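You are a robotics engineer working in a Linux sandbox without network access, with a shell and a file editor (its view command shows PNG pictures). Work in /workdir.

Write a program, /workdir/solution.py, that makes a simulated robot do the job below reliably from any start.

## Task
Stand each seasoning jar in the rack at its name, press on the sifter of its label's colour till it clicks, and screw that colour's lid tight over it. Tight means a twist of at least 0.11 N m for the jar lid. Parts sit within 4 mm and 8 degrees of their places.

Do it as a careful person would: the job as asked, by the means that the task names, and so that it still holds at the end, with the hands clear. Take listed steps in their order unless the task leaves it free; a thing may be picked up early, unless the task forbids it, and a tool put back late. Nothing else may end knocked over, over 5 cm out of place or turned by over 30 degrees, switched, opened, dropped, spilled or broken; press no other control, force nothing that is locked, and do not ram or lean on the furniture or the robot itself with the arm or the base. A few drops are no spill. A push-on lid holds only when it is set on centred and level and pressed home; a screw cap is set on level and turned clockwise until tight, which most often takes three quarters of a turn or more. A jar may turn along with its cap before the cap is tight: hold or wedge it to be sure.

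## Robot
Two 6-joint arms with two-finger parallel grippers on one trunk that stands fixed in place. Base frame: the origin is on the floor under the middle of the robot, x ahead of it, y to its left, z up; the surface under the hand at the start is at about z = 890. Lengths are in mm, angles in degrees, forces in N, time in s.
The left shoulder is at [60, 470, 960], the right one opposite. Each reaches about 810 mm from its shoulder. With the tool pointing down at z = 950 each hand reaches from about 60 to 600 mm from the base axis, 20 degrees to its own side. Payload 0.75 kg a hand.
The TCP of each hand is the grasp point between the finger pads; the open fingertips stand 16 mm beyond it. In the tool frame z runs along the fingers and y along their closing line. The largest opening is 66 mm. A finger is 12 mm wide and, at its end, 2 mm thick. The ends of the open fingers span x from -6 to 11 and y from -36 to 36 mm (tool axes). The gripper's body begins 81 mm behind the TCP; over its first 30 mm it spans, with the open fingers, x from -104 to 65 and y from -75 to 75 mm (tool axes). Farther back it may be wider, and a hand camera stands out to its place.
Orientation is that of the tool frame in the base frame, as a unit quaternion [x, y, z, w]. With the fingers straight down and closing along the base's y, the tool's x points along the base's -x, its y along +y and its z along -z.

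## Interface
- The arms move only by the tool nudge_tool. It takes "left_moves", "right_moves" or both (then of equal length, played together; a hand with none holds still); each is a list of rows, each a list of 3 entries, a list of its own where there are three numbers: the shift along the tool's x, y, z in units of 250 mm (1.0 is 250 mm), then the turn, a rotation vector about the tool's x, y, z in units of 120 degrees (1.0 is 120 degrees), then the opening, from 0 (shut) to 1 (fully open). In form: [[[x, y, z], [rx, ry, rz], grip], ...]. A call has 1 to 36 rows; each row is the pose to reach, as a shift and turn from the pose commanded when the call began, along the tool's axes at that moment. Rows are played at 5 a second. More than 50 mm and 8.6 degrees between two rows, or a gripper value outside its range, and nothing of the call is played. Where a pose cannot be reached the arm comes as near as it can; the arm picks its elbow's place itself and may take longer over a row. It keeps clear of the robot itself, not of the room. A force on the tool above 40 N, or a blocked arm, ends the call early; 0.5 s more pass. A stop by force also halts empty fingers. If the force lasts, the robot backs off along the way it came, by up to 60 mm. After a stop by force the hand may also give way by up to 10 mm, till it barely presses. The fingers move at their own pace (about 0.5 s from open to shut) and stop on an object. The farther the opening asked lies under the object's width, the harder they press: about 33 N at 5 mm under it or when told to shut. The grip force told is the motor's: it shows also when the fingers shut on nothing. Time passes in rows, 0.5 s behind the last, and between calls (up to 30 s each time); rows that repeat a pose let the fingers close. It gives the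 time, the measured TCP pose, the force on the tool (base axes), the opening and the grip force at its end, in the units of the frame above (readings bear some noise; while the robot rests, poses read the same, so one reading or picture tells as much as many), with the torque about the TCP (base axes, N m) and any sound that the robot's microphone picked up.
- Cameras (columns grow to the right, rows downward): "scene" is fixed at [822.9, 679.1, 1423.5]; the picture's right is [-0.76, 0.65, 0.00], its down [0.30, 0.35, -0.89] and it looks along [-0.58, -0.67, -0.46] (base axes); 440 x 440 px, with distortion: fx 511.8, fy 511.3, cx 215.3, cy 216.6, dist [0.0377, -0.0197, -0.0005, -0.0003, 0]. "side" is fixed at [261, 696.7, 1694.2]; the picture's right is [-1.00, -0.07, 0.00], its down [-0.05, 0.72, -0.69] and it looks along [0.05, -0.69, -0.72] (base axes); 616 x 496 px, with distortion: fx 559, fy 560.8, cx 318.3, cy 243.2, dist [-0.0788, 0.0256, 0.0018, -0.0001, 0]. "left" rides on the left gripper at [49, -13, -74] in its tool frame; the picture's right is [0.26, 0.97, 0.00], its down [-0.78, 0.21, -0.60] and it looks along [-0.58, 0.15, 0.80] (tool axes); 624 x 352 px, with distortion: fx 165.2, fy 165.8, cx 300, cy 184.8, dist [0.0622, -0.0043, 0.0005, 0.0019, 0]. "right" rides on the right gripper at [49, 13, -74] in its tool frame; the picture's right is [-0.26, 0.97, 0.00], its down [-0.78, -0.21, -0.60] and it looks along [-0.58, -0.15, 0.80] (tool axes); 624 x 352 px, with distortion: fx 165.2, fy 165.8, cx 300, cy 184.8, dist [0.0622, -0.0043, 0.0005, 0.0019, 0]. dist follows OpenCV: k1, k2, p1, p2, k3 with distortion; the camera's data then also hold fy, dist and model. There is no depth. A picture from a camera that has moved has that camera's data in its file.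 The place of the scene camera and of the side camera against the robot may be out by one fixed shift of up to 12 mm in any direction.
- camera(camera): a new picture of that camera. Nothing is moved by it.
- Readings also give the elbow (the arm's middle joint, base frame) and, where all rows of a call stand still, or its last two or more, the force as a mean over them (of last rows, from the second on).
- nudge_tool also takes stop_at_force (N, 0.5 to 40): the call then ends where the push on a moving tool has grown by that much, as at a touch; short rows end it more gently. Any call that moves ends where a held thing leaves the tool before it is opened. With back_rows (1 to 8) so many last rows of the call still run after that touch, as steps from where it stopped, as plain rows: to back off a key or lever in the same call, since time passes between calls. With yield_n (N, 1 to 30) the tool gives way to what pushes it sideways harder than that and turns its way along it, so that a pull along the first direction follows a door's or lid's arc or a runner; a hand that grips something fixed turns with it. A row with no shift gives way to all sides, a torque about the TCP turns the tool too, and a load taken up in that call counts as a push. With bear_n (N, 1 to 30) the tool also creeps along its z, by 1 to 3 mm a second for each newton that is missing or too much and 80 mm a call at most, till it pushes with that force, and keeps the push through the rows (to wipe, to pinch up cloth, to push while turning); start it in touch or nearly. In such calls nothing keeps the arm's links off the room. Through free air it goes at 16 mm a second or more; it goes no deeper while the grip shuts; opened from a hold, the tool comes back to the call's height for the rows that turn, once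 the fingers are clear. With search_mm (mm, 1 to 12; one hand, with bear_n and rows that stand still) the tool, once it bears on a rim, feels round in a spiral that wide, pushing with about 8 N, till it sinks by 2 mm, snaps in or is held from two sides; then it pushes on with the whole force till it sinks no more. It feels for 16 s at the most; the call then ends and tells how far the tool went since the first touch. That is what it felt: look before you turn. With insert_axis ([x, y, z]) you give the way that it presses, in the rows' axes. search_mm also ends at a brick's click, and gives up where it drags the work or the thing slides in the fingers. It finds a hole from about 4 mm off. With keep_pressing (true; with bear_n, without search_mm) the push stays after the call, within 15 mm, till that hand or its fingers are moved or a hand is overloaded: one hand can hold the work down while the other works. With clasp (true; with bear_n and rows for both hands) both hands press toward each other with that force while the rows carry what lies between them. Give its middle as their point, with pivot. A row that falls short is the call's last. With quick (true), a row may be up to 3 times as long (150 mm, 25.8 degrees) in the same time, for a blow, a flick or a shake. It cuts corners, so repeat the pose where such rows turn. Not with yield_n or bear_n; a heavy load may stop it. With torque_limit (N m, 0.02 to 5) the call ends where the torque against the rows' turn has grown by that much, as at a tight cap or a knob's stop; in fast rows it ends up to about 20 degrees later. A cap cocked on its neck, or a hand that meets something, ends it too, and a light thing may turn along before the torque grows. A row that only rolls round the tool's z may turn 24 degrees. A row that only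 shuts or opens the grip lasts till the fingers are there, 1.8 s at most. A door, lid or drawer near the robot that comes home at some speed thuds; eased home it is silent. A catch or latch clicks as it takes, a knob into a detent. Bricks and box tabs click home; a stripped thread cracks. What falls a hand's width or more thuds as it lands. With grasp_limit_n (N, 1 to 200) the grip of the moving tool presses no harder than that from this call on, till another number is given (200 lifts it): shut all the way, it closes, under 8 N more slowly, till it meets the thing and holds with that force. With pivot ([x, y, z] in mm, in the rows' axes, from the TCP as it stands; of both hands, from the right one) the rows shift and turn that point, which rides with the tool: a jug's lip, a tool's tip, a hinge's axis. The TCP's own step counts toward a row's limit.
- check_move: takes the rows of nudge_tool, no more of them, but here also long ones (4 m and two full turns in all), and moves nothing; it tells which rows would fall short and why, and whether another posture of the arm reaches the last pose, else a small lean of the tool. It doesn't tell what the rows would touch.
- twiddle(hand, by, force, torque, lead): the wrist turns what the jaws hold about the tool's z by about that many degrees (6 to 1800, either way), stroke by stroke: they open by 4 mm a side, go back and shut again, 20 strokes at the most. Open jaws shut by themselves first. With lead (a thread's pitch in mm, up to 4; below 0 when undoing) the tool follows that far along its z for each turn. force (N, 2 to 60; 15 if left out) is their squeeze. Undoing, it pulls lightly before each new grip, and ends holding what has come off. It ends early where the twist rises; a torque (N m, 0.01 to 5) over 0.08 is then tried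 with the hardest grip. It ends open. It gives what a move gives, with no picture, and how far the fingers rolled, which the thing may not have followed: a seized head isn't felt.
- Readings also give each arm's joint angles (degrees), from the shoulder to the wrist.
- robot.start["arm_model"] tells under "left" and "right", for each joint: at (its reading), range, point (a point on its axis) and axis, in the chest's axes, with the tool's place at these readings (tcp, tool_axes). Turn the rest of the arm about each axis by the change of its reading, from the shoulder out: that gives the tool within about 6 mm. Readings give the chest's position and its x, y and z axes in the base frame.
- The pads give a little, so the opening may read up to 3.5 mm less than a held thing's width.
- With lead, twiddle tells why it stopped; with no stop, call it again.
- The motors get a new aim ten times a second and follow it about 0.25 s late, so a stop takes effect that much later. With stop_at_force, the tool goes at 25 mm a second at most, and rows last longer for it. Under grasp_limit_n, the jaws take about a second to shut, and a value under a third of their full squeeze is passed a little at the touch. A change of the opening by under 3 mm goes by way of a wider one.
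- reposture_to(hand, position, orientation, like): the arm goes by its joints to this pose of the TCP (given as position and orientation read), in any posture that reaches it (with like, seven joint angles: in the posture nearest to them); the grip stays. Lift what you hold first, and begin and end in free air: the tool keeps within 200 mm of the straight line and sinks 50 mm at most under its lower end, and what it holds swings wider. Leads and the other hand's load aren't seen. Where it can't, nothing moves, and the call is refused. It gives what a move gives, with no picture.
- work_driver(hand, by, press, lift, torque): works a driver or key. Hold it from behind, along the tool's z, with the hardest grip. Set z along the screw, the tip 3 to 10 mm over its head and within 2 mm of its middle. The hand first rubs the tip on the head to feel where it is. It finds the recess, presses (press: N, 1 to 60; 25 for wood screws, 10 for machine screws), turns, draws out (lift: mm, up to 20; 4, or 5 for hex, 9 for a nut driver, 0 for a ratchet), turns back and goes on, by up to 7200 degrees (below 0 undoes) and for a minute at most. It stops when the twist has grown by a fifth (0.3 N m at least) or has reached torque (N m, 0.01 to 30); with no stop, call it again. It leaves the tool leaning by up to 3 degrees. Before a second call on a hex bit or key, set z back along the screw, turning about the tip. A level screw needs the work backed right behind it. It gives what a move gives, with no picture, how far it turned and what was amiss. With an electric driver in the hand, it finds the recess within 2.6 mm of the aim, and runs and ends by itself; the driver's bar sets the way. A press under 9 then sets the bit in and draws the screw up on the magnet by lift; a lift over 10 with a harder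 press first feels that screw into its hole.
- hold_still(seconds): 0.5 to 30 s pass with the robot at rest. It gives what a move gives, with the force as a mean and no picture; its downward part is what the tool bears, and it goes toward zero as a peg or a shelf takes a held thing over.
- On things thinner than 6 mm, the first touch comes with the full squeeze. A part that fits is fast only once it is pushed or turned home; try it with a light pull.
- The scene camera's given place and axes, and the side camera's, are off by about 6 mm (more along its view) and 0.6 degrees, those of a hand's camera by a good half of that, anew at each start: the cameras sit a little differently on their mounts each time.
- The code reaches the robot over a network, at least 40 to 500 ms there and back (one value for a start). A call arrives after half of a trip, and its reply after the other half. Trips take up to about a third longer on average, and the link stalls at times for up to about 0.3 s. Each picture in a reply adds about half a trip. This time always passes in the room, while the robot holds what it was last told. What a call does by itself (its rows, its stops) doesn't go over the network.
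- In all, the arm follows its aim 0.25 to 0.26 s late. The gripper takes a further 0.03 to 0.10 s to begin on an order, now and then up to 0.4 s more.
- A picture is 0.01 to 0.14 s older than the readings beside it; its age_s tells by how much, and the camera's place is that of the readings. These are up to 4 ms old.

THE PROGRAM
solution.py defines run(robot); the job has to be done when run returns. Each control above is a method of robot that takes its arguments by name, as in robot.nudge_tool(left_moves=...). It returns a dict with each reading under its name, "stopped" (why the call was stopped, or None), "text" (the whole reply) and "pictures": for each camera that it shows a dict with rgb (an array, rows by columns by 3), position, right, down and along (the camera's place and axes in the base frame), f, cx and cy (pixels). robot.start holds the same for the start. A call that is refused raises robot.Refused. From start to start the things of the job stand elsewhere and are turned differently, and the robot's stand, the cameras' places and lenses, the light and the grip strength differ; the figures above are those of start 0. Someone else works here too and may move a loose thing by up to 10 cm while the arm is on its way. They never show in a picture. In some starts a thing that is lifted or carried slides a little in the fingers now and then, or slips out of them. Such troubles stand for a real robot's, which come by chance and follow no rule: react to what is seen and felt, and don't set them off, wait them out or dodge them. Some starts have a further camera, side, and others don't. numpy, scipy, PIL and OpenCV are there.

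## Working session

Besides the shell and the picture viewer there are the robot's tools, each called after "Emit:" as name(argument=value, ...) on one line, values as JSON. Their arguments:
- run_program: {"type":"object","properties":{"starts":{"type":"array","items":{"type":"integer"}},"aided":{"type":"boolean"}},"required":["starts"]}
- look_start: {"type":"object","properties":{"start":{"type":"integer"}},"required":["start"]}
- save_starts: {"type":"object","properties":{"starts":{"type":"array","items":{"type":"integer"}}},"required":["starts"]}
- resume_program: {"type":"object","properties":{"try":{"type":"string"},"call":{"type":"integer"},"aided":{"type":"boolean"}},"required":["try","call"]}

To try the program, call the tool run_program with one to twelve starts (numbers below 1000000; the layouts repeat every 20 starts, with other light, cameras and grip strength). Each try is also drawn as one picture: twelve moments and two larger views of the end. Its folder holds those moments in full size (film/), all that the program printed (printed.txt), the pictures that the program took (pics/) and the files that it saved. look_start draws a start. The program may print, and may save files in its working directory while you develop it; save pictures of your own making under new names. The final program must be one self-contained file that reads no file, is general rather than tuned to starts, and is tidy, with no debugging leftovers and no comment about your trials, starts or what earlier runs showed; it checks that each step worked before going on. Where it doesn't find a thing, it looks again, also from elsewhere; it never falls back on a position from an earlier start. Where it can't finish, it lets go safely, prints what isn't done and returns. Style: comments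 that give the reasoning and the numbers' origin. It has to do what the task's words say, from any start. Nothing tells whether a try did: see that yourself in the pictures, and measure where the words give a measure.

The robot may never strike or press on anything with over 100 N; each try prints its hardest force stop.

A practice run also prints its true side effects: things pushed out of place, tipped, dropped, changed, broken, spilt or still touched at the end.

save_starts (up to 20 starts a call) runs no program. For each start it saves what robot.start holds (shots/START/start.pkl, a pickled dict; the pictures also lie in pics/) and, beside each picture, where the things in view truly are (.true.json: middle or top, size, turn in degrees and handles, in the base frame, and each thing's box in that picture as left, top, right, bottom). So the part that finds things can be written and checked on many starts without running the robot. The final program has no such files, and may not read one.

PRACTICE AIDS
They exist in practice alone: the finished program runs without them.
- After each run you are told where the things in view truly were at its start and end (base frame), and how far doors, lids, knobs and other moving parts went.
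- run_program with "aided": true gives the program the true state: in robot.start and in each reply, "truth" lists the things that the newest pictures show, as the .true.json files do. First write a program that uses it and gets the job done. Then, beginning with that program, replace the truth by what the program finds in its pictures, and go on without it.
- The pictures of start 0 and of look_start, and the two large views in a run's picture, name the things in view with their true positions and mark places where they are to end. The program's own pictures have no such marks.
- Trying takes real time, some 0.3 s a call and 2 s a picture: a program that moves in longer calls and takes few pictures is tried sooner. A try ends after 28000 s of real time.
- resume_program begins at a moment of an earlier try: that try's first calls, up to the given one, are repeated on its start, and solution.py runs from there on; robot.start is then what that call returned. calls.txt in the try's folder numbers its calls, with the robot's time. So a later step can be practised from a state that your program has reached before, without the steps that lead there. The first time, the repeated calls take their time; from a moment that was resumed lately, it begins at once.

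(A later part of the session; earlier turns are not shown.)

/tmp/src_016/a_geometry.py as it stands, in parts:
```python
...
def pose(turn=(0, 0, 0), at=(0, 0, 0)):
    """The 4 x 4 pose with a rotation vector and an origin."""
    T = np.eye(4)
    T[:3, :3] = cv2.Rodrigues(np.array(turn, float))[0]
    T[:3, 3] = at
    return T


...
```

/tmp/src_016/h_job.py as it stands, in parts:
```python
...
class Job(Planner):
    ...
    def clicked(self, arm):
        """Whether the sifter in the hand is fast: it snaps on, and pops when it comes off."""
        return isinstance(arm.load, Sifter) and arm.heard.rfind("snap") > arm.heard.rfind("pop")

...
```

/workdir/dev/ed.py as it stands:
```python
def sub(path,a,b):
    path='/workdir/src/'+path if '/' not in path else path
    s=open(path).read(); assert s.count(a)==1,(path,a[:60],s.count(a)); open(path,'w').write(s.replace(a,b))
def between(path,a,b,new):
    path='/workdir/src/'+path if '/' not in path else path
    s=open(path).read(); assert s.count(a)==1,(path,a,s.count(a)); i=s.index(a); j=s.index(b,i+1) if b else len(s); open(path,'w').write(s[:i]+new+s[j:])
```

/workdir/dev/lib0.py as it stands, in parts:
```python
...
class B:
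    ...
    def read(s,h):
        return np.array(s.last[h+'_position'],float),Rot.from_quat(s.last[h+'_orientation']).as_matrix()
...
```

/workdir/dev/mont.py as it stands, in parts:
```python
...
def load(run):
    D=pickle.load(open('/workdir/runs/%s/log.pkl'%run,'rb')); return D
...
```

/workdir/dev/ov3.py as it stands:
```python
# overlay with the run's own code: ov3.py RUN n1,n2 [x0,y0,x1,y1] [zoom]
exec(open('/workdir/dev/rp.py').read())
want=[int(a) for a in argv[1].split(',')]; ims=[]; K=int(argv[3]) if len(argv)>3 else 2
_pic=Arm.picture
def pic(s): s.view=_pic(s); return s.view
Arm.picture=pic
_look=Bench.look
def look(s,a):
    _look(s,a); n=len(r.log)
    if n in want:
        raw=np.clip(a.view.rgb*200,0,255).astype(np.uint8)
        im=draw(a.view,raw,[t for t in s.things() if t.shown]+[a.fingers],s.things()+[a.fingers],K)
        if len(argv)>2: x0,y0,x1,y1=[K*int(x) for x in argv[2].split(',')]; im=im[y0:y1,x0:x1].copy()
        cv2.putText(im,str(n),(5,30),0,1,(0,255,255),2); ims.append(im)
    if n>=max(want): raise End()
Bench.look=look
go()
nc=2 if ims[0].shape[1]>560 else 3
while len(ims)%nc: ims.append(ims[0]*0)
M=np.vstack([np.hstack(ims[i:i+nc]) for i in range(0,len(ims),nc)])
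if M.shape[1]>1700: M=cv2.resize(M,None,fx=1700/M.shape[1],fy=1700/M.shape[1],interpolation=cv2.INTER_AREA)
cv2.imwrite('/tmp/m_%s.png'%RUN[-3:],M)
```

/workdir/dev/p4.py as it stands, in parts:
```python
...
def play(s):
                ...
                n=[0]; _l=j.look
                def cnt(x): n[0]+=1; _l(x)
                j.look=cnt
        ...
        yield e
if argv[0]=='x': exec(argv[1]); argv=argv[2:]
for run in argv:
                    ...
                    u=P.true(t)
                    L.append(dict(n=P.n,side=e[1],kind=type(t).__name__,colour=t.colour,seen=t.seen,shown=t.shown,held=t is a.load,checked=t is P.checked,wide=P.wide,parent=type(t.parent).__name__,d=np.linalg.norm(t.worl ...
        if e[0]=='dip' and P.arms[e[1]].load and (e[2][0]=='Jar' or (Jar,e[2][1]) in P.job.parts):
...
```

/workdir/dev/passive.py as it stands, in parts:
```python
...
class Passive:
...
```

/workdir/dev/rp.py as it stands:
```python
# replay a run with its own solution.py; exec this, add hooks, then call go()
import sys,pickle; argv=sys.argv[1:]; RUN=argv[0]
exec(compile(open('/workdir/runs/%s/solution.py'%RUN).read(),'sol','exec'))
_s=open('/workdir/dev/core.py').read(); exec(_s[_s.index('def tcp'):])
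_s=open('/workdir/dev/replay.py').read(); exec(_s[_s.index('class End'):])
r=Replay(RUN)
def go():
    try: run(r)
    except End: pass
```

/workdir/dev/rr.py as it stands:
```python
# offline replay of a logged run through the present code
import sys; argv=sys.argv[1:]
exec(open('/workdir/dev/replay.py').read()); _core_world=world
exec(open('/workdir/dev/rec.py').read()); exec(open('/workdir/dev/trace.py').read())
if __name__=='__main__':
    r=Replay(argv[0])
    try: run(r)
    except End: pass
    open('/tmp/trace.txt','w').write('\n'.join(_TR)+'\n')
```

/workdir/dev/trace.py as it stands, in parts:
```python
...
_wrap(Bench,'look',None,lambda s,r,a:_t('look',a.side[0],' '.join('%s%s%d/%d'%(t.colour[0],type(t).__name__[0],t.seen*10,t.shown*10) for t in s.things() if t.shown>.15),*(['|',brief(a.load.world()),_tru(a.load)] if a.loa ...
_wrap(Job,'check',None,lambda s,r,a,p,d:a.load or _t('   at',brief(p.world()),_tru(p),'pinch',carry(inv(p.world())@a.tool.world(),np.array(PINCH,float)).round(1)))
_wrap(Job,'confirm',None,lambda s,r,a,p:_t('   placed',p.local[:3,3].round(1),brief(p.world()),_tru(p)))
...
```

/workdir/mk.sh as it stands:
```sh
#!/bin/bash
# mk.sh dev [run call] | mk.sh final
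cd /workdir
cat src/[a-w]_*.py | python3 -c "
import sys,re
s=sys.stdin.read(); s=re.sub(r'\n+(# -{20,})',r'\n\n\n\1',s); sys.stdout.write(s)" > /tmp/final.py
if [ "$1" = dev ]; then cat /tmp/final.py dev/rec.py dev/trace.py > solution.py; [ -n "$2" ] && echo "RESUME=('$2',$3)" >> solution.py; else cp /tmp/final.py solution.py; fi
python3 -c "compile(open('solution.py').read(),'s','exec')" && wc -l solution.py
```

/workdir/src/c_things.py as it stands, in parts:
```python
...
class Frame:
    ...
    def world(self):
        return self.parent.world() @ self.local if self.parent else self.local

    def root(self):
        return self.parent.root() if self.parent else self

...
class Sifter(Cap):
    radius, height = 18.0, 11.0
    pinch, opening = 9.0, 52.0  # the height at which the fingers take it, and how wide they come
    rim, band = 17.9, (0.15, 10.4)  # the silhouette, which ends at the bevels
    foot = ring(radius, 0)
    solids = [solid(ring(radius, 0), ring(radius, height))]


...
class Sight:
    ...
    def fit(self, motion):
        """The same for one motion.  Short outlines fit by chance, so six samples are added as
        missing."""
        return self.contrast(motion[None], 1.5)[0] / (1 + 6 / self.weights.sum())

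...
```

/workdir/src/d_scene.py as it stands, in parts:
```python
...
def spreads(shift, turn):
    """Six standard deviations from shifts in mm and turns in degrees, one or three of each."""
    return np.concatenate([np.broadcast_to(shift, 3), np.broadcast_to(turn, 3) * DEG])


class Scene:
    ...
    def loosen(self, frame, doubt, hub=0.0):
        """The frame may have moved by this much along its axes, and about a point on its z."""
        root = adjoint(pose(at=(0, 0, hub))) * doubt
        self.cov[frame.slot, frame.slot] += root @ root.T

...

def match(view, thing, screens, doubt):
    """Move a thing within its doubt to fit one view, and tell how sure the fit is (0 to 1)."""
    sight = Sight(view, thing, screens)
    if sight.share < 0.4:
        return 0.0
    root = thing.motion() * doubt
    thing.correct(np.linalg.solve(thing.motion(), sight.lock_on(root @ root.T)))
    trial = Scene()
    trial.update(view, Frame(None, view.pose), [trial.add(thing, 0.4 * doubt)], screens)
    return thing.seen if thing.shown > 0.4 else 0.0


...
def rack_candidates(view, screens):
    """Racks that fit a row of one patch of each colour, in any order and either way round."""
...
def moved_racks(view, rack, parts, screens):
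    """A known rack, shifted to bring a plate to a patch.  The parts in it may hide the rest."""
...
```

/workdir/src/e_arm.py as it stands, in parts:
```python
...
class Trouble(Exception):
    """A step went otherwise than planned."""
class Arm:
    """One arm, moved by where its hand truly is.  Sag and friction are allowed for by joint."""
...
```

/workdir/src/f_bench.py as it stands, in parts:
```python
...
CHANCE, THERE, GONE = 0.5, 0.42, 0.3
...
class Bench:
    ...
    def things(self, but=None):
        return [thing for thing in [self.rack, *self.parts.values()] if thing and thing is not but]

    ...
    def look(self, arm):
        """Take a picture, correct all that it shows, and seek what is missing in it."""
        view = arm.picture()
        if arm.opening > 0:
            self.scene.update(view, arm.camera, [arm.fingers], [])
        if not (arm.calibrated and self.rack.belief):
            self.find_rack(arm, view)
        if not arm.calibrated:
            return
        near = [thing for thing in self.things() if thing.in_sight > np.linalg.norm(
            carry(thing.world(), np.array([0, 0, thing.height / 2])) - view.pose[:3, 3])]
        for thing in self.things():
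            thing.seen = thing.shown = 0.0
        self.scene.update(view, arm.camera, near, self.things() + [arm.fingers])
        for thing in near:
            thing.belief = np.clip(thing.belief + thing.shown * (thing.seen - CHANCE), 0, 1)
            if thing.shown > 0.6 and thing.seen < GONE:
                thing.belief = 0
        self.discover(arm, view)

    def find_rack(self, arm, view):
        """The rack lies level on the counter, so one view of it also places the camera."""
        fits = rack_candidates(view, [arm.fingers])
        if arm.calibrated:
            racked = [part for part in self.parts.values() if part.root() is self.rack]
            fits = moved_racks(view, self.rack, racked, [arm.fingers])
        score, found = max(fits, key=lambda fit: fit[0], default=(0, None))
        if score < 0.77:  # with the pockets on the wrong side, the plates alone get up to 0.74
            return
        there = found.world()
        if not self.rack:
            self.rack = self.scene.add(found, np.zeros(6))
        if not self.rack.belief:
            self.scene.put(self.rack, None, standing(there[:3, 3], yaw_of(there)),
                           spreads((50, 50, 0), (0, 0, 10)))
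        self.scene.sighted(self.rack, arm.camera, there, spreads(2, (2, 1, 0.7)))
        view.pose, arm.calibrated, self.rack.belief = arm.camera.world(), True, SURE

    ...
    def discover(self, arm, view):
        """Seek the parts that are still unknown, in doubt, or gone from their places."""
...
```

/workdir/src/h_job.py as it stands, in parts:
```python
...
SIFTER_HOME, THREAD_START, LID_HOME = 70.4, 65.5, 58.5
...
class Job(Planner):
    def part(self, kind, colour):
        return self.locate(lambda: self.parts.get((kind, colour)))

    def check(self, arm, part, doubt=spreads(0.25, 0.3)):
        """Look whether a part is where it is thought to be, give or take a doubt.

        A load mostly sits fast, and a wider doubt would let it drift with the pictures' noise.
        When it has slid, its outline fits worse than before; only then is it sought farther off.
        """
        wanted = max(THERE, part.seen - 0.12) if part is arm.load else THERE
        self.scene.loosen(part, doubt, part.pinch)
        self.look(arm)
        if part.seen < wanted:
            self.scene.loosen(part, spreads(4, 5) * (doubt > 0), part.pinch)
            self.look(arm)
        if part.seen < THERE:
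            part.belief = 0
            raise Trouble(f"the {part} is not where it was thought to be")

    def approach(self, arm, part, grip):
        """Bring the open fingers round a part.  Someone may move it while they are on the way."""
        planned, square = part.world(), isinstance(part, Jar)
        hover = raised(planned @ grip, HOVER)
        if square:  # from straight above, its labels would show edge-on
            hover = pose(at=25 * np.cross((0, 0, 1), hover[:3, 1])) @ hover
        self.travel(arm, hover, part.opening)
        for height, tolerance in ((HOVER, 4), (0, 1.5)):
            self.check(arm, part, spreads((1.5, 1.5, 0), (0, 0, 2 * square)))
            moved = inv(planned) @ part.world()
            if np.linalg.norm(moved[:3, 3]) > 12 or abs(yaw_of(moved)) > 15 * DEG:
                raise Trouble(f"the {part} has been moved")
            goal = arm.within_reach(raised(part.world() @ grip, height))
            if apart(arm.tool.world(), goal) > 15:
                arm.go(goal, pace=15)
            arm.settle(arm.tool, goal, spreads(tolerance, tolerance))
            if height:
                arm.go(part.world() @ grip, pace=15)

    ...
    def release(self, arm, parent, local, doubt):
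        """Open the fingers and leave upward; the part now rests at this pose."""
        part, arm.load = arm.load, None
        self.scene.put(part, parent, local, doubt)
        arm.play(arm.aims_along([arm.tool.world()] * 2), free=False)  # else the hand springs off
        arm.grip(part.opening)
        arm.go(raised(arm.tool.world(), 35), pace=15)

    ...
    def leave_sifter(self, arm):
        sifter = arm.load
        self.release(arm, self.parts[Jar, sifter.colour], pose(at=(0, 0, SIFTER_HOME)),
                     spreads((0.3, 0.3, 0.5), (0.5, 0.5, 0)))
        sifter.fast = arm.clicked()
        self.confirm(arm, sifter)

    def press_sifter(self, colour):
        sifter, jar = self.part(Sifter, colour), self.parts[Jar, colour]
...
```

```bash
cd /workdir && export OMP_NUM_THREADS=1 OPENBLAS_NUM_THREADS=1 && cat > /tmp/e3.py <<'E'
exec(open('/workdir/dev/ed.py').read())
between('h_job.py','    def check(self','    def approach','''    def check(self, arm, part, doubt=spreads(0.25, 0.3)):
        """Look whether a part is where it is thought to be, give or take a doubt.

        A load mostly sits fast, and a wider doubt would let it drift with the pictures' noise.
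        So it is taken to have slid only where its outline fits clearly better farther off.
        """
        self.scene.loosen(part, doubt, part.pinch)
        view, wide = self.look(arm), spreads(4, 5) * (doubt > 0)
        twin = type(part)(part.colour, part.world())
        self.gain = match(view, twin, self.things(part) + [arm.fingers], wide) - part.seen
        if self.gain > 0.08:
            self.scene.loosen(part, wide, part.pinch)
            self.look(arm)
        if part.seen < THERE:
            part.belief = 0
            raise Trouble(f"the {part} is not where it was thought to be")

''')
sub('f_bench.py','''        if not arm.calibrated:
            return
        near''','''        if not arm.calibrated:
            return view
        near''')
sub('f_bench.py','''        self.discover(arm, view)
''','''        self.discover(arm, view)
        return view
''')
sub('/workdir/dev/p4.py','def cnt(x): n[0]+=1; _l(x)','def cnt(x): n[0]+=1; return _l(x)')
sub('/workdir/dev/p4.py','wide=P.wide,','wide=P.wide,gain=getattr(P.job,"gain",0),')
E
python3 /tmp/e3.py; (python3 dev/p4.py 016_start12{1,2,6,7,9} 016_start130 > /tmp/a.txt 2>&1 & python3 dev/p4.py 016_start13{1,2,3,4,5} > /tmp/b.txt 2>&1; wait); cat /tmp/a.txt /tmp/b.txt; cat >> dev/p5.py <<'E'
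for k in('Jar','Sifter','Lid'):
    H=[x for x in L if x['kind']==k and x['held'] and x['checked']]; print(k,'gain',np.percentile([x['gain'] for x in H],[0,1,50,90,95,99]),'shown',np.percentile([x['shown'] for x in H],[0,1,50]))
print([(x['run'],x['n'],x['colour'][0]+x['kind'][0],round(float(x['gain']),2),round(float(x['et'][2]),1)) for x in L if x['held'] and x['checked'] and (x['gain']>.04 or abs(x['et'][2])>2.5)])
E
python3 dev/p5.py | tail -n +7
```

```text
wide [('122', 194, 'bS', 1, 0.79), ('122', 490, 'yL', 1, 0.71), ('122', 492, 'yL', 1, 0.71), ('122', 494, 'yL', 1, 0.71), ('127', 492, 'yL', 1, 0.82), ('127', 581, 'rL', 1, 0.65), ('127', 654, 'rL', 1, 0.74), ('127', 665, 'rL', 1, 0.73), ('127', 668, 'rL', 1, 0.87), ('129', 147, 'gJ', 1, 0.95), ('129', 308, 'yS', 1, 0.88), ('129', 370, 'yL', 1, 0.74), ('129', 389, 'yL', 1, 0.85), ('129', 477, 'gL', 1, 0.59), ('129', 485, 'gL', 1, 0.67), ('130', 116, 'gJ', 1, 0.94), ('130', 478, 'yL', 1, 0.78), ('130', 481, 'yL', 1, 0.9), ('131', 89, 'gJ', 1, 0.91), ('131', 148, 'yJ', 1, 0.91), ('131', 190, 'rJ', 1, 0.76), ('131', 192, 'rJ', 1, 0.7), ('131', 197, 'rJ', 1, 0.75), ('131', 230, 'rJ', 1, 0.8), ('131', 232, 'rJ', 1, 0.75), ('131', 238, 'rJ', 1, 0.75), ('132', 150, 'yJ', 1, 0.9), ('134', 124, 'bJ', 1, 0.95), ('134', 683, 'yL', 1, 0.91)]
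low [('129', 38, 'bJ', 0.01, 1.0), ('129', 41, 'bJ', 0.43, 1.0), ('130', 68, 'gJ', -0.0, 1.0), ('132', 38, 'bJ', -0.0, 1.0), ('132', 39, 'bJ', -0.01, 1.0)]
Jar 151 [-0.21  0.04 -0.99] [0.68 0.65 2.24] [1.69 1.2  5.22]
   tilt err [0.36 0.82 1.86] z [-1.19 -0.63  0.07  1.44  3.15] yaw [0.52 2.19 3.02]
Sifter 151 [ 0.72 -0.01 -1.74] [0.68 0.61 2.23] [1.97 1.1  6.09]
   tilt err [0.56 1.28 1.87] z [-1.13 -0.73 -0.11  0.45  0.99] yaw 
Lid 112 [-0.22 -0.08 -1.28] [0.89 0.66 2.38] [1.87 1.22 6.98]
   tilt err [0.53 1.27 4.8 ] z [-1.05 -0.65  0.06  0.9   1.47] yaw 
Jar gain [-0.03 -0.01  0.    0.01  0.05  0.37] shown [1. 1. 1.]
Sifter gain [-0.84 -0.79 -0.    0.02  0.02  0.07] shown [0.34 0.34 0.76]
Lid gain [-0.05 -0.03  0.    0.03  0.08  0.21] shown [0.25 0.65 0.84]
[('121', 276, 'gS', 0.04, 0.2), ('122', 171, 'rJ', 0.05, -0.5), ('122', 194, 'bS', 0.1, -0.6), ('122', 196, 'bS', 0.06, -0.1), ('122', 200, 'bS', 0.08, 0.6), ('122', 203, 'bS', 0.07, 0.3), ('122', 221, 'gS', 0.05, -0.5), ('122', 490, 'yL', 0.16, -0.8), ('122', 492, 'yL', 0.21, -1.0), ('122', 494, 'yL', 0.22, -1.6), ('126', 116, 'yJ', 0.08, -0.3), ('126', 438, 'yL', 0.07, 0.6), ('126', 532, 'gL', 0.04, 0.2), ('127', 463, 'rS', 0.04, -0.5), ('127', 484, 'yL', 0.07, 0.2), ('127', 492, 'yL', 0.17, -1.2), ('127', 581, 'rL', 0.21, 0.3), ('127', 654, 'rL', 0.2, -0.5), ('127', 665, 'rL', 0.2, 0.8), ('127', 668, 'rL', 0.1, 0.6), ('129', 147, 'gJ', 0.63, 0.8), ('129', 308, 'yS', 0.74, -0.0), ('129', 370, 'yL', 0.12, -1.0), ('129', 384, 'yL', 0.07, -0.7), ('129', 387, 'yL', 0.08, -0.8), ('129', 389, 'yL', 0.14, 0.3), ('129', 477, 'gL', 0.1, -0.7), ('129', 485, 'gL', 0.22, -0.8), ('130', 116, 'gJ', 0.35, 0.9), ('130', 320, 'rS', 0.05, -0.3), ('130', 478, 'yL', 0.1, -0.9), ('130', 481, 'yL', 0.26, 0.9), ('131', 89, 'gJ', 0.6,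 -0.2), ('131', 144, 'yJ', 0.0, 2.7), ('131', 148, 'yJ', 0.28, -1.0), ('131', 183, 'rJ', 0.0, 3.3), ('131', 186, 'rJ', -0.0, 3.6), ('131', 190, 'rJ', 0.21, 8.9), ('131', 192, 'rJ', 0.39, 2.4), ('131', 197, 'rJ', 0.5, 1.4), ('131', 223, 'rJ', -0.0, 2.9), ('131', 230, 'rJ', 0.36, 7.0), ('131', 232, 'rJ', 0.12, 3.0), ('131', 238, 'rJ', 0.12, 2.0), ('132', 150, 'yJ', 0.08, -0.3), ('132', 369, 'bL', 0.04, 0.5), ('132', 476, 'gL', 0.07, 0.4), ('133', 176, 'rJ', 0.05, 1.4), ('133', 182, 'rJ', 0.06, 1.2), ('133', 496, 'yL', 0.05, 0.7), ('133', 499, 'yL', 0.05, 0.9), ('134', 124, 'bJ', 0.25, 0.1), ('134', 398, 'rJ', 0.08, -0.4), ('134', 404, 'rJ', 0.05, 0.2), ('134', 412, 'rJ', 0.05, -0.2), ('134', 671, 'yL', 0.06, 1.6), ('134', 683, 'yL', 0.11, 1.1), ('135', 404, 'bL', 0.07, -0.1)]
```

```bash
cd /workdir && export OMP_NUM_THREADS=1 OPENBLAS_NUM_THREADS=1 && python3 - <<'E'
import pickle,numpy as np
np.set_printoptions(precision=1,suppress=True)
for r,a,b in(('122',480,520),('129',360,392),('129',460,490),('130',468,484),('127',570,615),('131',178,200)):
    L,D=pickle.load(open('/tmp/p4_016_start%s.pkl'%r,'rb'))
    for x in L:
        if a<=x['n']<=b and x['held']: print(r,x['n'],x['colour'],x['kind'],'seen %.2f gain %.2f'%(x['seen'],x['gain']),x['et'],'tilt %.1f'%x['tilt'],x['ttilt'])
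E
python3 dev/ov3.py 016_start122 485,490,494,511 170,40,450,240 3 > /dev/null
```

```text
122 490 yellow Lid seen 0.71 gain 0.16 [-3.1  0.6 -0.8] tilt 0.4 0
122 492 yellow Lid seen 0.71 gain 0.21 [-4.2 -1.  -1. ] tilt 1.0 1
122 494 yellow Lid seen 0.71 gain 0.22 [-3.9 -1.5 -1.6] tilt 1.0 1
122 509 yellow Lid seen 0.92 gain -0.00 [-3.4 -0.4  0. ] tilt 0.3 0
122 511 yellow Lid seen 0.70 gain -0.01 [-3.8 -0.4  0.4] tilt 0.3 0
122 513 yellow Lid seen 0.72 gain 0.01 [-3.5 -0.4  0.4] tilt 1.5 1
122 516 yellow Lid seen 0.84 gain 0.01 [-3.1 -0.8 -0.2] tilt 1.4 2
122 517 yellow Lid seen 0.85 gain 0.02 [-3.1 -0.8 -0.2] tilt 1.3 2
129 364 yellow Lid seen 0.89 gain -0.01 [ 1.1  0.7 -0.2] tilt 0.5 0
129 366 yellow Lid seen 0.64 gain 0.01 [-4.6  0.9 -0.1] tilt 0.5 1
129 370 yellow Lid seen 0.74 gain 0.12 [-4.8  1.  -1. ] tilt 5.5 1
129 377 yellow Lid seen 0.76 gain 0.03 [-5.2  1.1 -0.9] tilt 5.9 1
129 384 yellow Lid seen 0.59 gain 0.07 [-5.2  1.  -0.7] tilt 3.4 1
129 387 yellow Lid seen 0.77 gain 0.08 [-4.9  0.7 -0.8] tilt 2.2 2
129 389 yellow Lid seen 0.85 gain 0.14 [-4.4  0.   0.3] tilt 1.8 2
129 461 green Lid seen 0.73 gain 0.01 [ 0.5 -2.  -0.1] tilt 0.6 0
129 463 green Lid seen 0.57 gain 0.02 [-2.9  0.6 -0.9] tilt 0.8 1
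129 469 green Lid seen 0.61 gain 0.01 [-2.3  0.4 -0.4] tilt 1.8 1
129 474 green Lid seen 0.61 gain 0.00 [-2.7  0.2 -0.1] tilt 1.3 0
129 477 green Lid seen 0.59 gain 0.10 [-6.1 -0.3 -0.7] tilt 3.3 5
129 485 green Lid seen 0.67 gain 0.22 [-2.3  0.8 -0.8] tilt 0.7 2
129 488 green Lid seen 0.78 gain 0.00 [-2.5  0.6 -0.1] tilt 2.5 4
129 489 green Lid seen 0.77 gain -0.01 [-2.5  0.6 -0.1] tilt 2.5 4
130 470 yellow Lid seen 0.88 gain -0.00 [-3.5 -0.6  0.4] tilt 0.3 0
130 472 yellow Lid seen 0.72 gain 0.00 [-0.7 -0.2 -0.1] tilt 0.2 0
130 478 yellow Lid seen 0.78 gain 0.10 [-1.7 -0.8 -0.9] tilt 5.8 1
130 481 yellow Lid seen 0.90 gain 0.26 [-1.5 -0.6  0.9] tilt 1.4 1
130 482 yellow Lid seen 0.90 gain -0.00 [-1.5 -0.6  1. ] tilt 1.5 1
127 570 red Lid seen 0.86 gain 0.00 [ 0.9  0.5 -1.1] tilt 0.7 0
127 572 red Lid seen 0.82 gain 0.00 [ 0.4 -0.6  0.7] tilt 0.6 0
127 577 red Lid seen 0.70 gain 0.02 [ 0.6 -0.3  0.8] tilt 1.6 1
127 581 red Lid seen 0.65 gain 0.21 [ 0.6 -0.4  0.3] tilt 2.7 1
127 584 red Lid seen 0.65 gain -0.00 [ 1.  -1.   0.4] tilt 2.4 1
127 587 red Lid seen 0.85 gain -0.01 [ 1.6 -0.3  0.1] tilt 0.9 2
127 591 red Lid seen 0.84 gain 0.01 [ 1.5 -0.6 -0.4] tilt 1.8 2
127 593 red Lid seen 0.92 gain 0.00 [ 1.7  0.5 -0.9] tilt 0.6 2
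127 595 red Lid seen 0.92 gain 0.00 [ 1.6  1.  -0.8] tilt 0.8 1
127 611 red Lid seen 0.89 gain 0.01 [ 1.2 -0.1 -0.1] tilt 0.9 1
127 613 red Lid seen 0.68 gain 0.02 [-0.  -1.   1.5] tilt 0.3 1
131 181 red Jar seen 0.80 gain 0.00 [-7.7  3.9  2.5] tilt 0.7 1
131 183 red Jar seen 0.80 gain 0.00 [-7.9  4.   3.3] tilt 0.5 1
131 186 red Jar seen 0.81 gain -0.00 [-8.2  3.5  3.6] tilt 1.3 3
131 190 red Jar seen 0.76 gain 0.21 [-10.4   4.2   8.9] tilt 3.9 7
131 192 red Jar seen 0.70 gain 0.39 [-6.4  3.2  2.4] tilt 4.9 7
131 197 red Jar seen 0.75 gain 0.50 [-6.5  3.   1.4] tilt 13.2 14Traceback (most recent call last):
  File "/workdir/dev/ov3.py", line 18, in <module>
    nc=2 if ims[0].shape[1]>560 else 3
            ~~~^^^
IndexError: list index out of range
```

View /tmp/m_122.png

```text
The path /tmp/m_122.png does not exist. Please provide a valid path.
```

```bash
cd /workdir && export OMP_NUM_THREADS=1 OPENBLAS_NUM_THREADS=1 && python3 dev/ov3.py 016_start130 470,472,478,481 170,40,450,240 3 > /dev/null
```

```text
Traceback (most recent call last):
  File "/workdir/dev/ov3.py", line 18, in <module>
    nc=2 if ims[0].shape[1]>560 else 3
            ~~~^^^
IndexError: list index out of range
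```

View /tmp/m_130.png

```text
The path /tmp/m_130.png does not exist. Please provide a valid path.
```

```bash
cd /workdir && export OMP_NUM_THREADS=1 OPENBLAS_NUM_THREADS=1 && python3 dev/ov3.py 016_start130 471,473,479,482 170,40,450,240 3 > /dev/null
```

```text
(no output)
```

View /tmp/m_130.png

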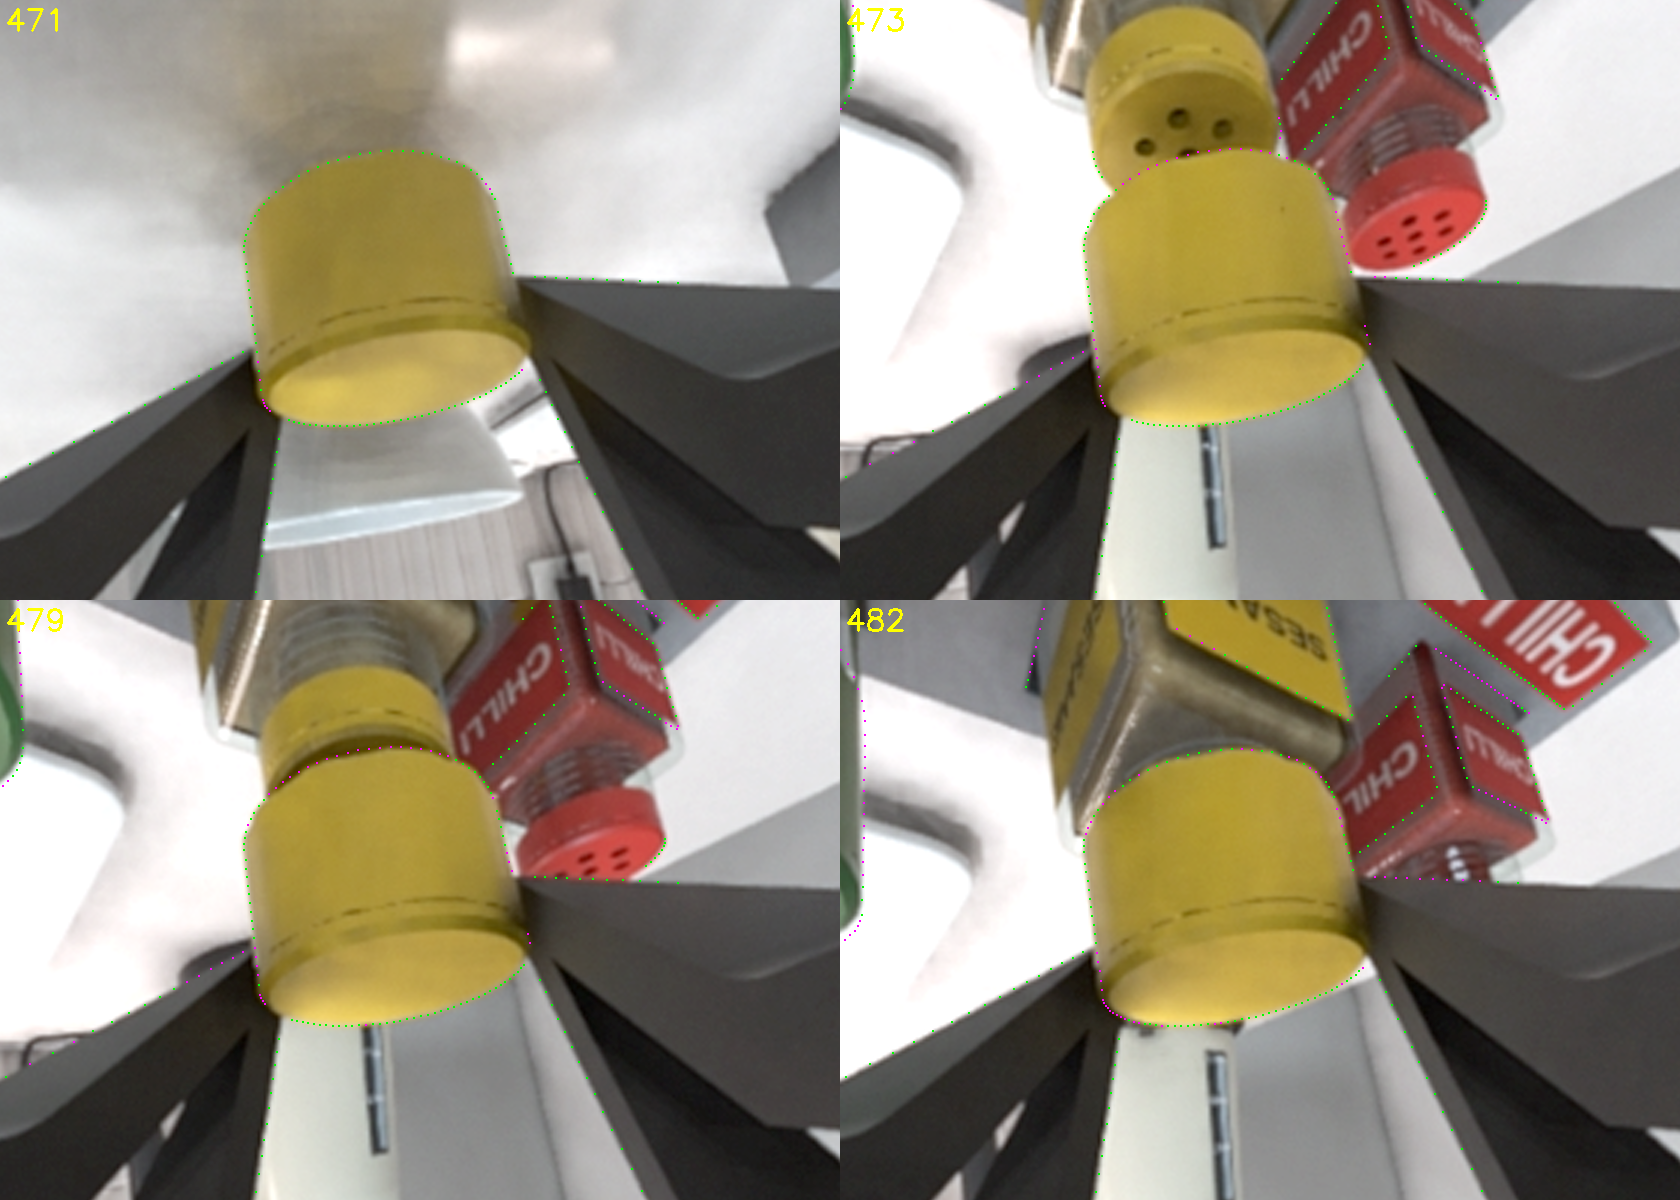

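```bash
cd /workdir && export OMP_NUM_THREADS=1 OPENBLAS_NUM_THREADS=1 && cat > /tmp/e4.py <<'E'
exec(open('/workdir/dev/ed.py').read())
between('h_job.py','    def check(self','    def approach','''    def check(self, arm, part, doubt=spreads(0.25, 0.3)):
        """Look whether a part is where it is thought to be, give or take a doubt.

        A load mostly sits fast, and a wider doubt would let it drift with the pictures' noise.
        So it counts as slid only if it fits worse than before, and clearly better farther off.
        """
        wanted, wide = max(THERE, part.seen - 0.12), spreads(4, 5) * (doubt > 0)
        self.scene.loosen(part, doubt, part.pinch)
        view = self.look(arm)
        twin, screens = type(part)(part.colour, part.world()), self.things(part) + [arm.fingers]
        if part.seen < wanted and match(view, twin, screens, wide) > part.seen + 0.08:
            self.scene.loosen(part, wide, part.pinch)
            self.look(arm)
        if part.seen < THERE:
            part.belief = 0
            raise Trouble(f"the {part} is not where it was thought to be")

''')
sub('d_scene.py','''    if sight.share < 0.4:
        return 0.0
    root''','''    if sight.share < least:
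        return 0.0
    root''')
sub('d_scene.py','thing.shown > 0.4','thing.shown > least')
sub('d_scene.py','''def match(view, thing, screens, doubt):
    """Move a thing within its doubt to fit one view, and tell how sure the fit is (0 to 1)."""''','''def match(view, thing, screens, doubt, least=0.4):
    """Move a thing within its doubt to fit one view; gives the fit, if that share is in view."""''')
sub('h_job.py','screens, wide) >','screens, wide, 0.2) >')
E
python3 /tmp/e4.py; sed -i '$d' dev/p5.py; sed -i '$d' dev/p5.py;  sed -i '$d' dev/p5.py; (python3 dev/p4.py 016_start12{1,2,6,7,9} 016_start130 > /tmp/a.txt 2>&1 & python3 dev/p4.py 016_start13{1,2,3,4,5} > /tmp/b.txt 2>&1; wait); cat /tmp/a.txt /tmp/b.txt; python3 dev/p5.py | tail -n +5
```

```text
Sifter  held [0.53 0.59 0.69 0.82] checked [0.69 0.72 0.76 0.9 ] other [0.53 0.63 0.7  0.82] racked [0.55 0.55 0.58 0.74]
Lid  held [0.51 0.52 0.57 0.76] checked [0.61 0.64 0.7  0.82] other [0.03 0.56 0.68 0.82] racked [0.51 0.63 0.67 0.8 ]
wide [('127', 654, 'rL', 1, 0.74), ('127', 665, 'rL', 1, 0.72), ('129', 147, 'gJ', 1, 0.95), ('129', 308, 'yS', 1, 0.88), ('130', 116, 'gJ', 1, 0.94), ('131', 89, 'gJ', 1, 0.91), ('131', 148, 'yJ', 1, 0.91), ('131', 190, 'rJ', 1, 0.76), ('131', 192, 'rJ', 1, 0.7), ('131', 197, 'rJ', 1, 0.75), ('131', 230, 'rJ', 1, 0.8), ('131', 232, 'rJ', 1, 0.75), ('134', 124, 'bJ', 1, 0.95)]
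low [('129', 38, 'bJ', 0.01, 1.0), ('129', 41, 'bJ', 0.43, 1.0), ('130', 68, 'gJ', -0.0, 1.0), ('132', 38, 'bJ', -0.0, 1.0), ('132', 39, 'bJ', -0.01, 1.0)]
Jar 151 [-0.23  0.05 -0.97] [0.68 0.65 2.24] [1.69 1.2  5.22]
   tilt err [0.35 0.82 2.09] z [-1.19 -0.6   0.09  1.45  3.45] yaw [0.53 2.19 3.7 ]
Sifter 151 [ 0.72 -0.01 -1.74] [0.68 0.61 2.23] [1.97 1.1  6.09]
   tilt err [0.56 1.28 1.87] z [-1.13 -0.73 -0.1   0.45  0.99] yaw 
Lid 112 [-0.19 -0.07 -1.25] [0.88 0.66 2.36] [1.75 1.24 6.8 ]
   tilt err [0.52 1.16 4.69] z [-1.09 -0.56  0.06  0.87  1.47] yaw 
```

```bash
cd /workdir && export OMP_NUM_THREADS=1 OPENBLAS_NUM_THREADS=1 && cat > dev/p6.py <<'E'
import pickle,glob,numpy as np
np.set_printoptions(precision=2,suppress=True,linewidth=200)
D=[]
for f in sorted(glob.glob('/tmp/p4_*.pkl')):
    l,d=pickle.load(open(f,'rb')); r=f[-7:-4]; D+=[(r,)+x for x in d]
for k in('Jar','Sifter','Lid'):
    print(k,'by colour',*[np.array([d[4:6] for d in D if d[1]==k and d[2]==c and abs(d[4])<6]).mean(0) for c in('red','yellow','green','blue')])
    print('   by run',*['%s:%.1f'%(r,np.mean([d[4] for d in D if d[1]==k and d[0]==r])) for r in sorted({d[0] for d in D})])
    A=np.array([np.mean([d[4:6] for d in D if d[1]==k and (d[0],d[2])==key],0) for key in {(d[0],d[2]) for d in D if d[1]==k}]); print('   per part',A.mean(0),A.std(0))
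E
python3 dev/p6.py; X='Sifter.rim=17.75'; time (python3 dev/p4.py x "$X" 016_start12{1,2,6,7,9} 016_start130 > /tmp/a.txt 2>&1 & python3 dev/p4.py x "$X" 016_start13{1,2,3,4,5} > /tmp/b.txt 2>&1; wait); python3 dev/p6.py | tail -6;  python3 dev/p5.py | tail -4
```

```text
Jar by colour [-0.21  0.34] [-0.41  0.12] [-0.08  0.04] [-0.21 -0.26]
   by run 121:-0.2 122:0.1 126:0.4 127:-0.2 129:-0.3 130:-0.4 131:-1.0 132:-0.3 133:-0.1 134:171.5 135:-0.1
   per part [ 8.03 -5.59] [53.39 36.51]
Sifter by colour [0.87 0.23] [ 0.67 -0.12] [0.71 0.07] [ 0.71 -0.07]
   by run 121:0.4 122:0.7 126:0.8 127:1.0 129:1.0 130:0.5 131:0.5 132:0.8 133:1.1 134:0.9 135:0.4
   per part [ 0.72 -0.02] [0.5  0.57]
Lid by colour [ 0.02 -0.1 ] [-0.3  -0.44] [-0.    0.46] [-0.55 -0.25]
   by run 121:-0.1 122:-1.3 126:0.2 127:-0.4 129:0.0 130:0.1 131:0.4 132:0.1 133:-0.1 134:-0.4 135:-0.3
   per part [-0.09 -0.07] [0.66 0.59]
Sifter by colour [0.28 0.12] [ 0.06 -0.24] [ 0.13 -0.03] [ 0.19 -0.18]
   by run 121:-0.1 122:0.2 126:0.2 127:0.3 129:0.4 130:-0.1 131:-0.1 132:0.2 133:0.5 134:0.3 135:-0.2
   per part [ 0.15 -0.13] [0.55 0.57]
Lid by colour [-0.02 -0.09] [-0.33 -0.47] [0.02 0.47] [-0.26 -0.5 ]
   by run 121:-0.1 122:-0.7 126:0.2 127:-0.5 129:0.0 130:0.1 131:0.4 132:0.1 133:-0.1 134:-0.4 135:-0.2
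   per part [-0.08 -0.1 ] [0.6  0.64]
Sifter 151 [ 0.14 -0.12 -1.34] [0.7  0.62 2.22] [1.42 1.16 5.73]
   tilt err [0.56 1.26 1.86] z [-0.76 -0.38  0.19  0.83  1.36] yaw 
Lid 112 [-0.13 -0.13 -1.32] [0.75 0.76 2.38] [1.66 1.64 7.08]
   tilt err [0.55 1.17 4.61] z [-1.22 -0.61 -0.01  0.82  1.47] yaw 
real	3m29.054s
user	6m17.469s
sys	0m4.914s
```

```bash
cd /workdir && export OMP_NUM_THREADS=1 OPENBLAS_NUM_THREADS=1 && sed -i 's/rim, band = 17.9,/rim, band = 17.77,/' src/c_things.py && cat > /tmp/q.py <<'E'
src=open('/workdir/dev/p4.py').read(); exec(src[:src.index("if argv[0]=='x'")])
_pic=Arm.picture
def pic(s): s.view=_pic(s); return s.view
Arm.picture=pic
for run in argv:
    P=Passive(run); out=[]; last=-99; t0=time.process_time(); k=0
    for e in play(P):
        j=P.job
        if e[0]=='look' and j.rack and j.rack.shown>.42 and P.n>last+25:
            last=P.n; a=P.arms[e[1]]; keep=j.rack.local.copy(); true=j.rack.world().copy()
            j.rack.local=pose(at=(40,50,0))@j.rack.local@pose((0,0,.17))
            racked=[p for p in j.parts.values() if p.root() is j.rack]; t0=time.process_time()
            F=[(s,np.linalg.norm((t.world()-true)[:3,3])) for s,t in moved_racks(a.view,j.rack,racked,[a.fingers])]
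            out.append('%d:%d[%d %.0fs]%d/%d'%(P.n,j.rack.seen*100,len(racked),time.process_time()-t0,100*max([s for s,d in F if d<5],default=0),100*max([s for s,d in F if d>5],default=0)))
            j.rack.local=keep
    print(run,*out)
E
(python3 /tmp/q.py 016_start126 016_start134 > /tmp/a.txt 2>&1 & python3 /tmp/q.py 016_start122 016_start131 > /tmp/b.txt 2>&1; wait); cat /tmp/a.txt /tmp/b.txt
```

```text
016_start126 2:94[0 2s]94/38 31:90[0 1s]90/10
016_start134 2:90[0 2s]90/33 153:0[0 2s]0/90 183:94[0 1s]94/15 209:93[1 1s]94/21 262:93[2 2s]82/16 294:80[3 4s]80/24 324:71[3 4s]74/23 352:69[3 4s]69/29 385:64[3 2s]64/30 412:91[3 2s]79/29 439:85[4 1s]86/54 466:80[5 1s]80/21 493:59[6 1s]61/24 522:84[6 3s]84/43 550:91[7 2s]92/31 764:78[10 2s]82/26 848:75[11 1s]72/13 877:87[11 2s]87/59
016_start122 2:98[0 2s]98/36 102:97[1 3s]90/17 128:92[1 6s]85/48 155:92[2 4s]77/35 183:93[4 1s]0/72 209:93[5 1s]0/60 239:86[6 3s]86/30 269:92[7 2s]92/34 300:91[8 1s]0/60 327:91[8 1s]0/58 358:91[9 0s]0/17 387:91[9 0s]0/8 423:86[10 2s]87/26 455:88[10 2s]88/26 483:87[10 0s]0/0 511:88[10 4s]88/25 605:93[11 2s]93/28
016_start131 2:91[0 2s]92/32 115:95[2 6s]87/38 141:95[2 6s]90/32 374:83[6 3s]83/24 404:90[7 1s]90/28 431:88[8 3s]89/31 539:88[9 1s]88/28 663:88[10 1s]89/26 704:82[10 3s]81/24 794:90[11 1s]90/27 820:87[12 2s]87/37
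```

```bash
cd /workdir && cat > /tmp/e5.py <<'E'
exec(open('/workdir/dev/ed.py').read())
between('f_bench.py','        fits = rack_candidates(view, [arm.fingers])','        there = found.world()\n        if not self.rack:','''        # A rack turned the wrong way round, its plates right, can score as much as 0.74.
        fits, wanted = rack_candidates(view, [arm.fingers]), 0.77
        if arm.calibrated:
            racked = [part for part in self.parts.values() if part.root() is self.rack]
            fits, wanted = moved_racks(view, self.rack, racked, [arm.fingers]), 0.65
        score, found = max(fits, key=lambda fit: fit[0], default=(0, None))
        if score < wanted:
            return
''')
sub('h_job.py','''        self.release(arm, self.parts[Jar, sifter.colour], pose(at=(0, 0, SIFTER_HOME)),
                     spreads((0.3, 0.3, 0.5), (0.5, 0.5, 0)))
        sifter.fast = arm.clicked()
''','''        self.release(arm, self.parts[Jar, sifter.colour], pose(at=(0, 0, SIFTER_HOME)),
                     spreads(0.3, (0.5, 0.5, 0)))
        sifter.fast = arm.clicked()
        if not sifter.fast:  # it has sprung off again, and lies loose on the neck
            self.scene.loosen(sifter, spreads((1, 1, 3), (2, 2, 0)))
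''')
E
python3 /tmp/e5.py && ./mk.sh dev && export OMP_NUM_THREADS=1 OPENBLAS_NUM_THREADS=1 && timeout 300 python3 dev/rr.py 016_start135 | tail -5; tail -3 /tmp/trace.txt
```

```text
1596 solution.py
cpu 7
34 ===== rack_jar blue time 57.8
34 plan left lean 25 turn 90 spot (321.4 66.5 890.0 y-59.5 t0.0)
34 -- pick left blue jar 
Traceback (most recent call last):
  File "/workdir/dev/rr.py", line 7, in <module>
    try: run(r)
         ~~~^^^
  File "<string>", line 39, in run
  File "/workdir/src/h_job.py", line 313, in run
    if colour not in failed and not job.attempt(step, colour):
                                    ~~~~~~~~~~~^^^^^^^^^^^^^^
  File "/workdir/src/h_job.py", line 290, in attempt
    step(*arguments)
    ~~~~^^^^^^^^^^^^
  File "<string>", line 14, in g
  File "/workdir/src/h_job.py", line 161, in rack_jar
    self.put_in(arm, goal, self.rack, 0, 8)
    ~~~~~~~~~~~^^^^^^^^^^^^^^^^^^^^^^^^^^^^
  File "<string>", line 14, in g
  File "/workdir/src/h_job.py", line 138, in put_in
    self.check(arm, part)
    ~~~~~~~~~~^^^^^^^^^^^
  File "<string>", line 18, in g
TypeError: <lambda>() missing 1 required positional argument: 'd'
```

```bash
cd /workdir && sed -i 's/lambda s,r,a,p,d:a.load or/lambda s,r,a,p,*d:a.load or/' dev/trace.py && ./mk.sh dev && export OMP_NUM_THREADS=1 OPENBLAS_NUM_THREADS=1 && timeout 500 python3 dev/rr.py 016_start121 | tail -8; tail -3 /tmp/trace.txt; wc -l /tmp/trace.txt; python3 -m pyflakes /tmp/final.py 2>&1 | head
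```

```text
1596 solution.py
155 rack jar yellow - the yellow jar left the fingers
diverged 203
cpu 33
197 look l sR7/5 rS7/4 yJ3/3 gL6/3
201 look l sR7/5 rS7/4 yJ6/6 gL7/7 gS6/4
201 -- look_at  
130 /tmp/trace.txt
python3.13: No module named pyflakes
```

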